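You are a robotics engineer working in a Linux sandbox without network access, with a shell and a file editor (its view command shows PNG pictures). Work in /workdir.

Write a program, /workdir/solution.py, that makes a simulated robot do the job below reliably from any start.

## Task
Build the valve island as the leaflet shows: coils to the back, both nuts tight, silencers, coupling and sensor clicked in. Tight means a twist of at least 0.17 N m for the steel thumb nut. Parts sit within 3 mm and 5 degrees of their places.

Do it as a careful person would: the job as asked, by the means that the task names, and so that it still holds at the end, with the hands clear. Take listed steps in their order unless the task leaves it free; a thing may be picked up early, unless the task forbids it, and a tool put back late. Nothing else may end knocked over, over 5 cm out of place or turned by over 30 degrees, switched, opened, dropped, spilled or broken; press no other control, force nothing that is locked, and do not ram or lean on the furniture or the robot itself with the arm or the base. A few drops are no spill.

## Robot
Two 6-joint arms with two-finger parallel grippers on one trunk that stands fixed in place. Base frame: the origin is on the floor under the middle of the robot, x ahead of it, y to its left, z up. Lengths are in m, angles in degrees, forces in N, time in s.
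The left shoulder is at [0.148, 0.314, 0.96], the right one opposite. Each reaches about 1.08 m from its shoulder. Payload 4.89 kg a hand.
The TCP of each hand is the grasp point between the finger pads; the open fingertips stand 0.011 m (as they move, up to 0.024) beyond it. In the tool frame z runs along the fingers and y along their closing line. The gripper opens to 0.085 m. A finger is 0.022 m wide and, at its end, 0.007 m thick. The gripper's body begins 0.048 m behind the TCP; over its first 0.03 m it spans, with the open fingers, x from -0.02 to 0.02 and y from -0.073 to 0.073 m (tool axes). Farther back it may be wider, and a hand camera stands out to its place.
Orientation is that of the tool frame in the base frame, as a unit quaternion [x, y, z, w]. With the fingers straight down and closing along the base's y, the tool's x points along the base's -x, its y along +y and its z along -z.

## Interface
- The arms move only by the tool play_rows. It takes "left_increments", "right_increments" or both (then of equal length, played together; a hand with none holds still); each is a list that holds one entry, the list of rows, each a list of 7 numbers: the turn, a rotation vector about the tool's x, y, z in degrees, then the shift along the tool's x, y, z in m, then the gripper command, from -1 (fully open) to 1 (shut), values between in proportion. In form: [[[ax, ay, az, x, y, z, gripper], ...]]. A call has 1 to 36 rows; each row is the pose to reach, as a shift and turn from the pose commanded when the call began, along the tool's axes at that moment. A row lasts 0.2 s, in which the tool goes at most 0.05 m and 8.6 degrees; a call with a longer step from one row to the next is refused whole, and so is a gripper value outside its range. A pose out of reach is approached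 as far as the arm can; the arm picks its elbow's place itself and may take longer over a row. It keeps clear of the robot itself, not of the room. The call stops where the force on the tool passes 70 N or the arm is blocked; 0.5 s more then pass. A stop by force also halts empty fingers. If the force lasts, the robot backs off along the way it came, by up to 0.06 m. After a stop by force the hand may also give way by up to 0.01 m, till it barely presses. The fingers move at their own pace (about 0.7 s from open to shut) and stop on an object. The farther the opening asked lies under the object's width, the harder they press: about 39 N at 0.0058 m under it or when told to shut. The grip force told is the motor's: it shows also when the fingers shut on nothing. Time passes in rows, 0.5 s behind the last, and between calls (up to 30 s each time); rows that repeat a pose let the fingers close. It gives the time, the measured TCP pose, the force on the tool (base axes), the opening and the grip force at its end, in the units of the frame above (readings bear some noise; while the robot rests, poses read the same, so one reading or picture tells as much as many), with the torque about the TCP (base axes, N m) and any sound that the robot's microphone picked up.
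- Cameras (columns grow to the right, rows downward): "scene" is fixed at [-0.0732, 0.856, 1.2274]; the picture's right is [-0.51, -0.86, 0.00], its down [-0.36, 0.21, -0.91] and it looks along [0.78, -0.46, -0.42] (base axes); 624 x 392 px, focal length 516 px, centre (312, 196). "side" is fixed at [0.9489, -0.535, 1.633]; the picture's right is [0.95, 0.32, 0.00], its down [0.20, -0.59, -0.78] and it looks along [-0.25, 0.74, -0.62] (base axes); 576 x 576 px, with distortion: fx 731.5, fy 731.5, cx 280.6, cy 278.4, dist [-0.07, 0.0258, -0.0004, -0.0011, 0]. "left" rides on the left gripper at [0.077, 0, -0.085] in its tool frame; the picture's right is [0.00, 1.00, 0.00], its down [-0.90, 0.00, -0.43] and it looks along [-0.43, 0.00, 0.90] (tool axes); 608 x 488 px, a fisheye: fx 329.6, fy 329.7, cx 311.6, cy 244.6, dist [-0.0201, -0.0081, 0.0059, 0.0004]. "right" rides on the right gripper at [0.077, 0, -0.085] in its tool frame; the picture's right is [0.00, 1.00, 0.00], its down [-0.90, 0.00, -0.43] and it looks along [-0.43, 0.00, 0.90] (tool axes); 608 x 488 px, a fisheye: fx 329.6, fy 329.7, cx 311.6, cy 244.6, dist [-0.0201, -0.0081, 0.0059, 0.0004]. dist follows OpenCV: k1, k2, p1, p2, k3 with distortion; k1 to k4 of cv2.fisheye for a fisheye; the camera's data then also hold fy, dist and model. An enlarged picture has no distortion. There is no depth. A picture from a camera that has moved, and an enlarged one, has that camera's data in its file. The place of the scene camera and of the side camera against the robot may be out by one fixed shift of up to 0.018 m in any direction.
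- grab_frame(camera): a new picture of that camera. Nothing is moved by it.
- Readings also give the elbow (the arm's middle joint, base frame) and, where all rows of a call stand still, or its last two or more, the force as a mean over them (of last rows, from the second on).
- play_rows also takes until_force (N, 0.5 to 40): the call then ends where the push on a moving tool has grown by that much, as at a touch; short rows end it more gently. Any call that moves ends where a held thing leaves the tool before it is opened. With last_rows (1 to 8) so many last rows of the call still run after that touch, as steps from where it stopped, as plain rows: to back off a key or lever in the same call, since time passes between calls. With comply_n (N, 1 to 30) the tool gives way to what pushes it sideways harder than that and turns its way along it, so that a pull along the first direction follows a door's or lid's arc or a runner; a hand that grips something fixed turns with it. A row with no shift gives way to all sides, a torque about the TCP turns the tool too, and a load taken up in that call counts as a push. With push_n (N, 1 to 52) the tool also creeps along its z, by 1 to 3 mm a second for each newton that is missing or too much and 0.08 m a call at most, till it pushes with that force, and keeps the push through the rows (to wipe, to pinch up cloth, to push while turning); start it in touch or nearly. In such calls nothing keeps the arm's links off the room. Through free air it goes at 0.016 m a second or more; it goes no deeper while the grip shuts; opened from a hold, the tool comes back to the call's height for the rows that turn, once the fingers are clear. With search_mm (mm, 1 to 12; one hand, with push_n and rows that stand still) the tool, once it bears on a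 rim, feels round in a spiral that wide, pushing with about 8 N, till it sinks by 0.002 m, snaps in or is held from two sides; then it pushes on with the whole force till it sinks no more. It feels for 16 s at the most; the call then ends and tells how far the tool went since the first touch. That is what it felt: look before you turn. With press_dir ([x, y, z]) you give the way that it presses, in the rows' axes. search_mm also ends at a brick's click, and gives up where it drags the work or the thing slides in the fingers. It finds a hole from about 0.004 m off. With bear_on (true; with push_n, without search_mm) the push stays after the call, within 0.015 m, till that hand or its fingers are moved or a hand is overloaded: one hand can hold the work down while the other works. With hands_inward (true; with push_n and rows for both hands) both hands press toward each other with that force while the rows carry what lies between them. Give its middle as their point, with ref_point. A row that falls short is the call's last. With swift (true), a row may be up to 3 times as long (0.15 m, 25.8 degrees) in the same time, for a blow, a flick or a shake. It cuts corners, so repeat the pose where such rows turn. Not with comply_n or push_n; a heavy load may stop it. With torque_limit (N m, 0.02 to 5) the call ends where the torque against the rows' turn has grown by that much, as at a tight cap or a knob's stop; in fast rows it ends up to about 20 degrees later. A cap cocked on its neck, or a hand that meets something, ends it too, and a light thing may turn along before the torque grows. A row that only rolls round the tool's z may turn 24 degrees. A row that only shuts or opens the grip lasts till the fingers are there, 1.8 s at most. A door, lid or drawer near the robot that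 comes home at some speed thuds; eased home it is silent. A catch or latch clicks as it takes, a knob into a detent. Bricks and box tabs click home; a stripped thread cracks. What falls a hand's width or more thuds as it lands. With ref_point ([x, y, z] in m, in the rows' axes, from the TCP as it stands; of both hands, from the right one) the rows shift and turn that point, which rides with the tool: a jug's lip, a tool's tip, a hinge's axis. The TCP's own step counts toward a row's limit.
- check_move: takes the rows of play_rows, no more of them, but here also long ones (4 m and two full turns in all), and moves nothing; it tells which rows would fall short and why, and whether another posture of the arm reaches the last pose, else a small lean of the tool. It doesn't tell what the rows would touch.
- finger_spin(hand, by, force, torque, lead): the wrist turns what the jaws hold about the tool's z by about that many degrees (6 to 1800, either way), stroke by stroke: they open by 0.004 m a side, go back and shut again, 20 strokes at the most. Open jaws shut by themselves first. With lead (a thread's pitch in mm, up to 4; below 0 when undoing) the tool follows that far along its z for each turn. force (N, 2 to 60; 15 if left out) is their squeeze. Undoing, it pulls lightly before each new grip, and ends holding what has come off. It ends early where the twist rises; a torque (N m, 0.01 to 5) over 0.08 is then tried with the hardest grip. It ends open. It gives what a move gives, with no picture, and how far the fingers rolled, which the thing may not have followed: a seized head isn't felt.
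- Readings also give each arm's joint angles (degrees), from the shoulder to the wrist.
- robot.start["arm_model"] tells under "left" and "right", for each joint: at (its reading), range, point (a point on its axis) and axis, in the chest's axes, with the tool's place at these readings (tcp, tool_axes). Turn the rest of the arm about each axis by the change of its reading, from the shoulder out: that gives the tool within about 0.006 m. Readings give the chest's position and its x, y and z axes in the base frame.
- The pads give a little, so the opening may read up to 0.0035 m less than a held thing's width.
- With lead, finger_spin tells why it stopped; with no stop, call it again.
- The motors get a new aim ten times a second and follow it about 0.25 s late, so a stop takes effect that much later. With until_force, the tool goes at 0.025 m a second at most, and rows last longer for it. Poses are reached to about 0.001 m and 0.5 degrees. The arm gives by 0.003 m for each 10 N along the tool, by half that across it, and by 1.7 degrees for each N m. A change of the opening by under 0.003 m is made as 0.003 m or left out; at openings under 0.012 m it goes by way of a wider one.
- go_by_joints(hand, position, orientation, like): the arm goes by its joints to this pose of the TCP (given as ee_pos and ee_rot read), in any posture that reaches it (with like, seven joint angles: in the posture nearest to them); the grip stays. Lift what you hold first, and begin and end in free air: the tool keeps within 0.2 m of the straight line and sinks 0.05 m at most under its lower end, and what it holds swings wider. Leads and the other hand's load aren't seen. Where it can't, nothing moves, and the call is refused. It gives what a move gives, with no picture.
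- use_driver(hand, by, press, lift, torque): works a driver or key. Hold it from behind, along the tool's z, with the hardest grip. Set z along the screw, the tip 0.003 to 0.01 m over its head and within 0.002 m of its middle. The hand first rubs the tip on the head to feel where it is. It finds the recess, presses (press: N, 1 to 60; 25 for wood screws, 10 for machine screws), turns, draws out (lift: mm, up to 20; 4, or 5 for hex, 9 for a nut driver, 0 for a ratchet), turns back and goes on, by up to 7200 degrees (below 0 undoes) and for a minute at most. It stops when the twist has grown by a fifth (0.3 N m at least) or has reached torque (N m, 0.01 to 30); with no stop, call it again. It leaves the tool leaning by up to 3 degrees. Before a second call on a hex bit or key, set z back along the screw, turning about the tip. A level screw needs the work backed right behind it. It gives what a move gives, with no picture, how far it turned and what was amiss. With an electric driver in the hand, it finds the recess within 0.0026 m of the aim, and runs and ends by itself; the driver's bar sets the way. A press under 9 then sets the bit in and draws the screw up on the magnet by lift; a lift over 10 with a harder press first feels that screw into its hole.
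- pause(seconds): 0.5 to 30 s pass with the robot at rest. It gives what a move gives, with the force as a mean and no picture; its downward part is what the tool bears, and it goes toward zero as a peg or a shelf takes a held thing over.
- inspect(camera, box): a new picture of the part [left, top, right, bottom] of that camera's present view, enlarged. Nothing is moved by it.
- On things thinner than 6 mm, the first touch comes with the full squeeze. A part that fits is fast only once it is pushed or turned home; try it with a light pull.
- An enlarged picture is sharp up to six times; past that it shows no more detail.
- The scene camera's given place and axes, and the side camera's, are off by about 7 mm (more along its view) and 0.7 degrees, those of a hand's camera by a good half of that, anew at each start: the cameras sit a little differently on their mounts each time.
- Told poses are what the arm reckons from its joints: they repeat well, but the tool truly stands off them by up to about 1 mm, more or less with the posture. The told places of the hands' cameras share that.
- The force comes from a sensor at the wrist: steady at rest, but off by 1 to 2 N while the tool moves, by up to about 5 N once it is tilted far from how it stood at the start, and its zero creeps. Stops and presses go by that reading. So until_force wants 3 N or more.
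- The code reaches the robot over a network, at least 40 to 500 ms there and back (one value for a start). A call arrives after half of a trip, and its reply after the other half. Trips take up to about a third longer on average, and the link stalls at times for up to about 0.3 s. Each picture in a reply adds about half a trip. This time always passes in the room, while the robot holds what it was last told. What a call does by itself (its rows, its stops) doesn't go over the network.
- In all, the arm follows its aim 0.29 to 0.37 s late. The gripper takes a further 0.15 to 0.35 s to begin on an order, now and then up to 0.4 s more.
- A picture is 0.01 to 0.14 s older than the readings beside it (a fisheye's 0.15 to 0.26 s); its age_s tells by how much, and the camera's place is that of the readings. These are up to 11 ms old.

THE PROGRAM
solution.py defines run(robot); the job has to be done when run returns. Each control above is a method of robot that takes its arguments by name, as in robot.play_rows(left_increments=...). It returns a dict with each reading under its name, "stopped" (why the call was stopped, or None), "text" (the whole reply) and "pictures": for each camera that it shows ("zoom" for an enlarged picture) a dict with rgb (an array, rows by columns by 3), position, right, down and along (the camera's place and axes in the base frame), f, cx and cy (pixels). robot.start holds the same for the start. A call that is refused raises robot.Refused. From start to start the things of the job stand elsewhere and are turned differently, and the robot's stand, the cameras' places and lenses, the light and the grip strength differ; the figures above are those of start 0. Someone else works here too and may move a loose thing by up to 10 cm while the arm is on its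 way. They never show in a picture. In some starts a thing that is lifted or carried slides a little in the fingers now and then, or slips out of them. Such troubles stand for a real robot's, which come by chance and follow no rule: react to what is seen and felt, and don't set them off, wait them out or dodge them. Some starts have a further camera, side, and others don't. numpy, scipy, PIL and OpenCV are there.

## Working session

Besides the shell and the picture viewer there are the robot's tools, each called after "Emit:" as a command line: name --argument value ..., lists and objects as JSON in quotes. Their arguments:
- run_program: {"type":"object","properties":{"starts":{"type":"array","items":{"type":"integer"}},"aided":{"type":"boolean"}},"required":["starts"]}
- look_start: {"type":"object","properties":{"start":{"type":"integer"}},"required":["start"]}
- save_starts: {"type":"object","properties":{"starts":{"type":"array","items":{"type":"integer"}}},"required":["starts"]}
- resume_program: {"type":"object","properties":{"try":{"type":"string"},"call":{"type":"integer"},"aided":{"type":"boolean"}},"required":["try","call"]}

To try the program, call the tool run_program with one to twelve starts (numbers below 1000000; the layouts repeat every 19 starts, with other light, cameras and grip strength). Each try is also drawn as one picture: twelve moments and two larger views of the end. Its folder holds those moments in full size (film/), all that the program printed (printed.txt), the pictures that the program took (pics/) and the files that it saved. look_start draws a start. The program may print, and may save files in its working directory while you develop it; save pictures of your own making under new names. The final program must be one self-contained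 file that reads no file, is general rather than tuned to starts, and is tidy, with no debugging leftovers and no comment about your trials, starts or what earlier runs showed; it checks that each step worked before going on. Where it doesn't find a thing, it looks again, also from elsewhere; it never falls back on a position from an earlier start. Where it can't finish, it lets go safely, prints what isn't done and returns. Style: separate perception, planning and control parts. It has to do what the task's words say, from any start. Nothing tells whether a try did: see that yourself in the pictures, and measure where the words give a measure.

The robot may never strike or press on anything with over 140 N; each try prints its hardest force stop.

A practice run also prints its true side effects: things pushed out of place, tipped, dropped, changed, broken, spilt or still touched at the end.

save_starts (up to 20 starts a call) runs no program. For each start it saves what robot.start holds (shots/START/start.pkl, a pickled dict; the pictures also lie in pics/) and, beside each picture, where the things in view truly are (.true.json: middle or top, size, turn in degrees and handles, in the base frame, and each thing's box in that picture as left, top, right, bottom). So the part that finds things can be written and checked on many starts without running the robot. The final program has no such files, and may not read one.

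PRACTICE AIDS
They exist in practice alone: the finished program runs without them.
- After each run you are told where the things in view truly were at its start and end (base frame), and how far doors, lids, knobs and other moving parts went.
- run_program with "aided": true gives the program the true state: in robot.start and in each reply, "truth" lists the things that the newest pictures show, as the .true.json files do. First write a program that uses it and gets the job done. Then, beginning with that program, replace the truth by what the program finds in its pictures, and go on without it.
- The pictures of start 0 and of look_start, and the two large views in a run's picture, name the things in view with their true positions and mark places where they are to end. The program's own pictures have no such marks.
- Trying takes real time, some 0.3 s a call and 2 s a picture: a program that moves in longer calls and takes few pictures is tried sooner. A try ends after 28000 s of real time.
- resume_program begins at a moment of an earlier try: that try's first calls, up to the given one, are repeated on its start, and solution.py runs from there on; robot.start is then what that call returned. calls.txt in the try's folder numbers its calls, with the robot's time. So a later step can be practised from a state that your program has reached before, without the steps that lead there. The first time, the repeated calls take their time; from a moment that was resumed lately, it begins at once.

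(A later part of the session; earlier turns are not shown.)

Emit:
run_program --starts '[17108,17112,17118]' --aided false

```text
start 17108: the program ran to its end; ended at 1393 s after 414 calls; force stops 0; side effects: none; picture: runs/033_start17108/film.png
truly, at the start (base frame, m): valve gasket middle [0.485, 0.474, 0.725], turned -47.0 degrees; blue valve middle [0.725, 0.293, 0.74], turned 115.0 degrees; valve gasket middle [0.553, 0.441, 0.736], turned -45.0 degrees; red valve middle [0.417, 0.562, 0.74], turned -140.0 degrees; valve gasket middle [0.57, 0.391, 0.734], turned -52.0 degrees; yellow valve middle [0.83, 0.339, 0.74], turned 34.0 degrees; valve gasket middle [0.655, 0.323, 0.722], turned -20.0 degrees; green valve middle [0.466, 0.744, 0.74], turned -140.0 degrees; hold down bar middle [0.568, 0.512, 0.725], turned -50.0 degrees; steel thumb nut middle [0.835, 0.246, 0.728], turned -63.0 degrees; steel thumb nut middle [0.935, 0.309, 0.728], turned -79.0 degrees; exhaust silencer middle [0.985, 0.455, 0.741], turned -161.0 degrees; exhaust silencer middle [0.788, 0.15, 0.741], turned -136.0 degrees; supply coupling middle [0.555, 0.665, 0.739], turned -23.0 degrees; pressure sensor middle [0.404, 0.647, 0.742], turned -36.0 degrees; clamp arm middle [0.308, 0.725, 0.727], turned -45.0 degrees
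truly, at the end (base frame, m): valve gasket middle [0.732, 0.46, 0.756], turned -45.0 degrees; blue valve middle [0.643, 0.562, 0.778], turned -45.0 degrees; valve gasket middle [0.669, 0.524, 0.756], turned -45.0 degrees; red valve middle [0.675, 0.53, 0.778], turned -45.0 degrees; valve gasket middle [0.7, 0.492, 0.756], turned -45.0 degrees; yellow valve middle [0.707, 0.499, 0.778], turned -45.0 degrees; valve gasket middle [0.637, 0.555, 0.756], turned -45.0 degrees; green valve middle [0.739, 0.467, 0.778], turned -46.0 degrees; hold down bar middle [0.685, 0.508, 0.797], turned 135.0 degrees; steel thumb nut middle [0.608, 0.584, 0.81], turned 34.0 degrees; steel thumb nut middle [0.761, 0.431, 0.81], turned -6.0 degrees; exhaust silencer middle [0.77, 0.391, 0.763], turned -166.0 degrees; exhaust silencer middle [0.801, 0.422, 0.763], turned -165.0 degrees; supply coupling middle [0.568, 0.593, 0.761], turned -110.0 degrees; pressure sensor middle [0.599, 0.624, 0.764], turned -44.0 degrees; leaflet middle [0.822, 0.65, 0.863], turned -44.0 degrees

start 17112: the program ran to its end; ended at 1356 s after 402 calls; force stops 0; side effects: none; picture: runs/033_start17112/film.png
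truly, at the start (base frame, m): valve gasket middle [0.5, 0.451, 0.732], turned -35.0 degrees; blue valve middle [0.753, 0.31, 0.74], turned -145.0 degrees; valve gasket middle [0.553, 0.441, 0.736], turned -45.0 degrees; red valve middle [0.418, 0.594, 0.74], turned -68.0 degrees; valve gasket middle [0.576, 0.38, 0.733], turned -36.0 degrees; yellow valve middle [0.699, 0.248, 0.74], turned 22.0 degrees; valve gasket middle [0.665, 0.35, 0.722], turned -57.0 degrees; green valve middle [0.493, 0.659, 0.74], turned 45.0 degrees; hold down bar middle [0.698, 0.611, 0.725], turned -49.0 degrees; steel thumb nut middle [0.867, 0.384, 0.728], turned 117.0 degrees; steel thumb nut middle [0.829, 0.239, 0.728], turned 82.0 degrees; exhaust silencer middle [0.931, 0.293, 0.741], turned 146.0 degrees; exhaust silencer middle [0.825, 0.336, 0.741], turned 120.0 degrees; supply coupling middle [0.382, 0.715, 0.739], turned -21.0 degrees; pressure sensor middle [0.414, 0.764, 0.742], turned 177.0 degrees
truly, at the end (base frame, m): valve gasket middle [0.7, 0.492, 0.756], turned -45.0 degrees; blue valve middle [0.643, 0.562, 0.778], turned -46.0 degrees; valve gasket middle [0.669, 0.523, 0.756], turned -45.0 degrees; red valve middle [0.675, 0.531, 0.778], turned -45.0 degrees; valve gasket middle [0.637, 0.556, 0.756], turned -45.0 degrees; yellow valve middle [0.707, 0.499, 0.778], turned -45.0 degrees; valve gasket middle [0.732, 0.46, 0.756], turned -45.0 degrees; green valve middle [0.739, 0.467, 0.778], turned -46.0 degrees; hold down bar middle [0.684, 0.508, 0.797], turned -45.0 degrees; steel thumb nut middle [0.761, 0.431, 0.81], turned 156.0 degrees; steel thumb nut middle [0.608, 0.584, 0.81], turned 141.0 degrees; exhaust silencer middle [0.77, 0.391, 0.763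], turned -164.0 degrees; exhaust silencer middle [0.801, 0.422, 0.763], turned 76.0 degrees; supply coupling middle [0.568, 0.593, 0.761], turned -39.0 degrees; pressure sensor middle [0.599, 0.624, 0.764], turned -163.0 degrees; leaflet middle [0.826, 0.683, 0.863], turned -42.0 degrees

start 17118: the program ran to its end; ended at 1459 s after 436 calls; force stops 0; side effects: none; picture: runs/033_start17118/film.png
truly, at the start (base frame, m): valve gasket middle [0.525, 0.489, 0.736], turned -48.0 degrees; blue valve middle [0.77, 0.181, 0.74], turned 52.0 degrees; valve gasket middle [0.572, 0.456, 0.734], turned -50.0 degrees; red valve middle [0.479, 0.574, 0.74], turned 169.0 degrees; valve gasket middle [0.571, 0.392, 0.734], turned -52.0 degrees; yellow valve middle [0.752, 0.292, 0.74], turned 136.0 degrees; valve gasket middle [0.621, 0.364, 0.736], turned -48.0 degrees; green valve middle [0.425, 0.71, 0.74], turned -79.0 degrees; hold down bar middle [0.748, 0.582, 0.725], turned -34.0 degrees; steel thumb nut middle [0.845, 0.379, 0.728], turned 157.0 degrees; steel thumb nut middle [0.701, 0.367, 0.728], turned 110.0 degrees; exhaust silencer middle [0.87, 0.48, 0.741], turned -172.0 degrees; exhaust silencer middle [0.828, 0.271, 0.741], turned -165.0 degrees; supply coupling middle [0.626, 0.451, 0.739], turned 130.0 degrees; pressure sensor middle [0.335, 0.593, 0.742], turned 14.0 degrees; clamp arm middle [0.308, 0.725, 0.727], turned -45.0 degrees
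truly, at the end (base frame, m): valve gasket middle [0.669, 0.524, 0.756], turned -45.0 degrees; blue valve middle [0.643, 0.562, 0.778], turned -46.0 degrees; valve gasket middle [0.636, 0.555, 0.756], turned -45.0 degrees; red valve middle [0.675, 0.53, 0.778], turned -45.0 degrees; valve gasket middle [0.732, 0.46, 0.756], turned -45.0 degrees; yellow valve middle [0.707, 0.499, 0.778], turned -45.0 degrees; valve gasket middle [0.7, 0.492, 0.756], turned -45.0 degrees; green valve middle [0.739, 0.467, 0.778], turned -45.0 degrees; hold down bar middle [0.685, 0.508, 0.797], turned -45.0 degrees; steel thumb nut middle [0.608, 0.584, 0.81], turned -134.0 degrees; steel thumb nut middle [0.761, 0.431, 0.81], turned -149.0 degrees; exhaust silencer middle [0.801, 0.422, 0.763], turned 137.0 degrees; exhaust silencer middle [0.77, 0.391, 0.763], turned -105.0 degrees; supply coupling middle [0.568, 0.593, 0.761], turned 71.0 degrees; pressure sensor middle [0.599, 0.624, 0.764], turned 13.0 degrees; leaflet middle [0.844, 0.667, 0.863], turned -45.0 degrees
yellow valve: the fingers did not close on the yellow valve as planned
```

View /workdir/runs/032_start15213/film.png

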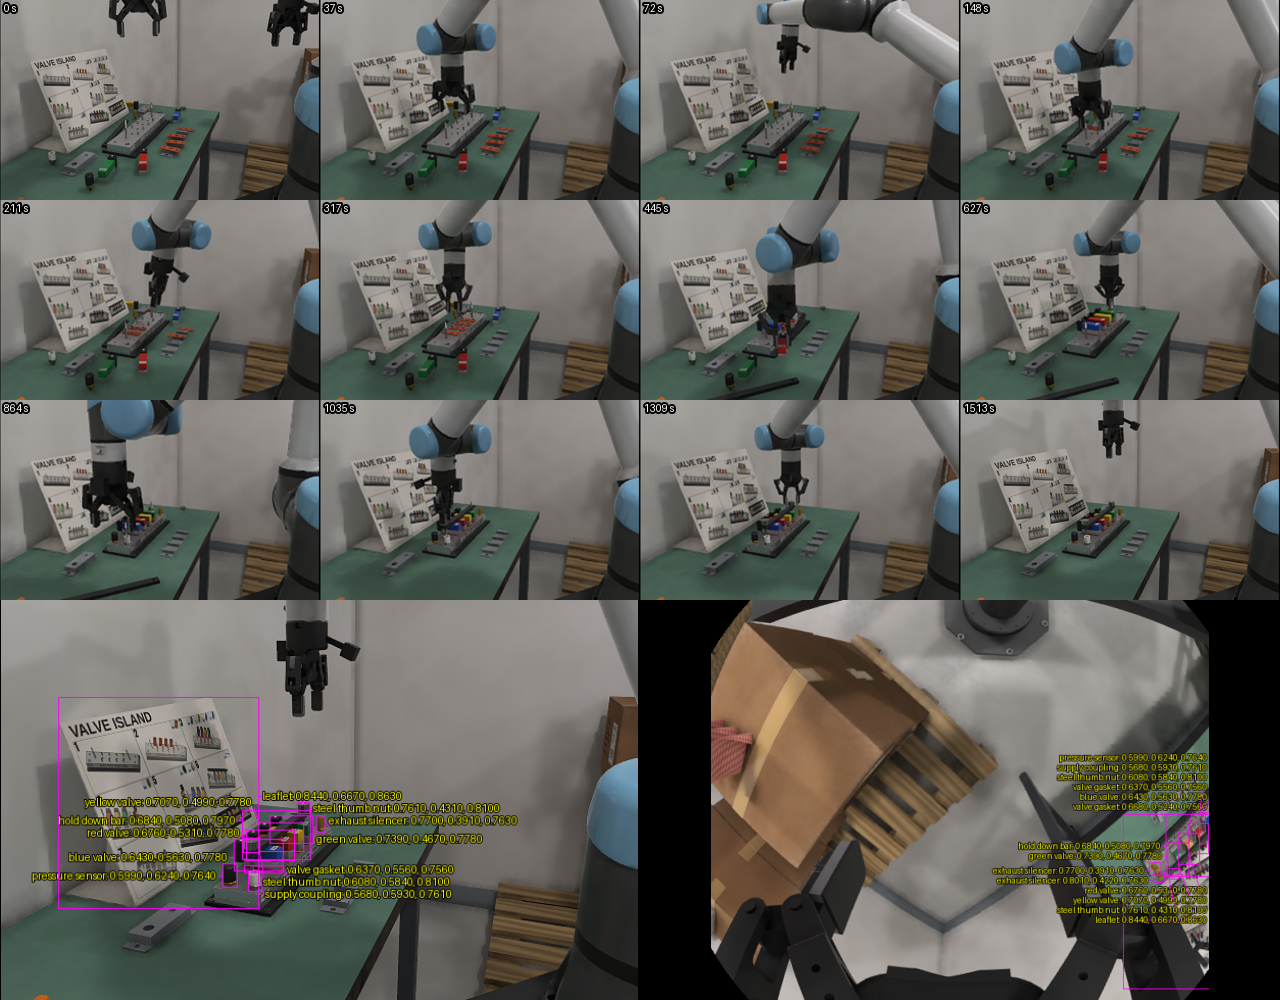

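```bash
cd /workdir && md5sum solution.py /tmp/solution_final_a.py; grep -H . runs/03[123]_*/printed.txt; grep -l -E "Not done|Stopped" runs/03[123]_*/printed.txt | wc -l
```

```text
39a5415d3f4a8732cf13fb980299d4e0  solution.py
39a5415d3f4a8732cf13fb980299d4e0  /tmp/solution_final_a.py
runs/031_start13310/printed.txt:hold-down bar: the fingers did not close on the hold-down bar as planned
runs/031_start13314/printed.txt:coupling: stopped in row 9 (left hand): the held thing left the tool; the commanded pose is now the measured one
runs/031_start13314/printed.txt:coupling: the fingers did not close on the coupling as planned
runs/031_start13314/printed.txt:coupling: the fingers did not close on the coupling as planned
runs/031_start13315/printed.txt:coupling: the coupling is not where it was seen
runs/031_start13315/printed.txt:coupling: the fingers did not close on the coupling as planned
runs/031_start13317/printed.txt:blue valve: the fingers did not close on the blue valve as planned
runs/032_start15201/printed.txt:gasket 3: the gasket slipped out of the fingers
runs/032_start15201/printed.txt:left nut: the fingers did not close on the thumb nut as planned
runs/032_start15211/printed.txt:blue valve: the fingers did not close on the blue valve as planned
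runs/032_start15213/printed.txt:hold-down bar: stopped in row 5 (left hand): the held thing left the tool; the commanded pose is now the measured one
runs/033_start17118/printed.txt:yellow valve: the fingers did not close on the yellow valve as planned
0
```

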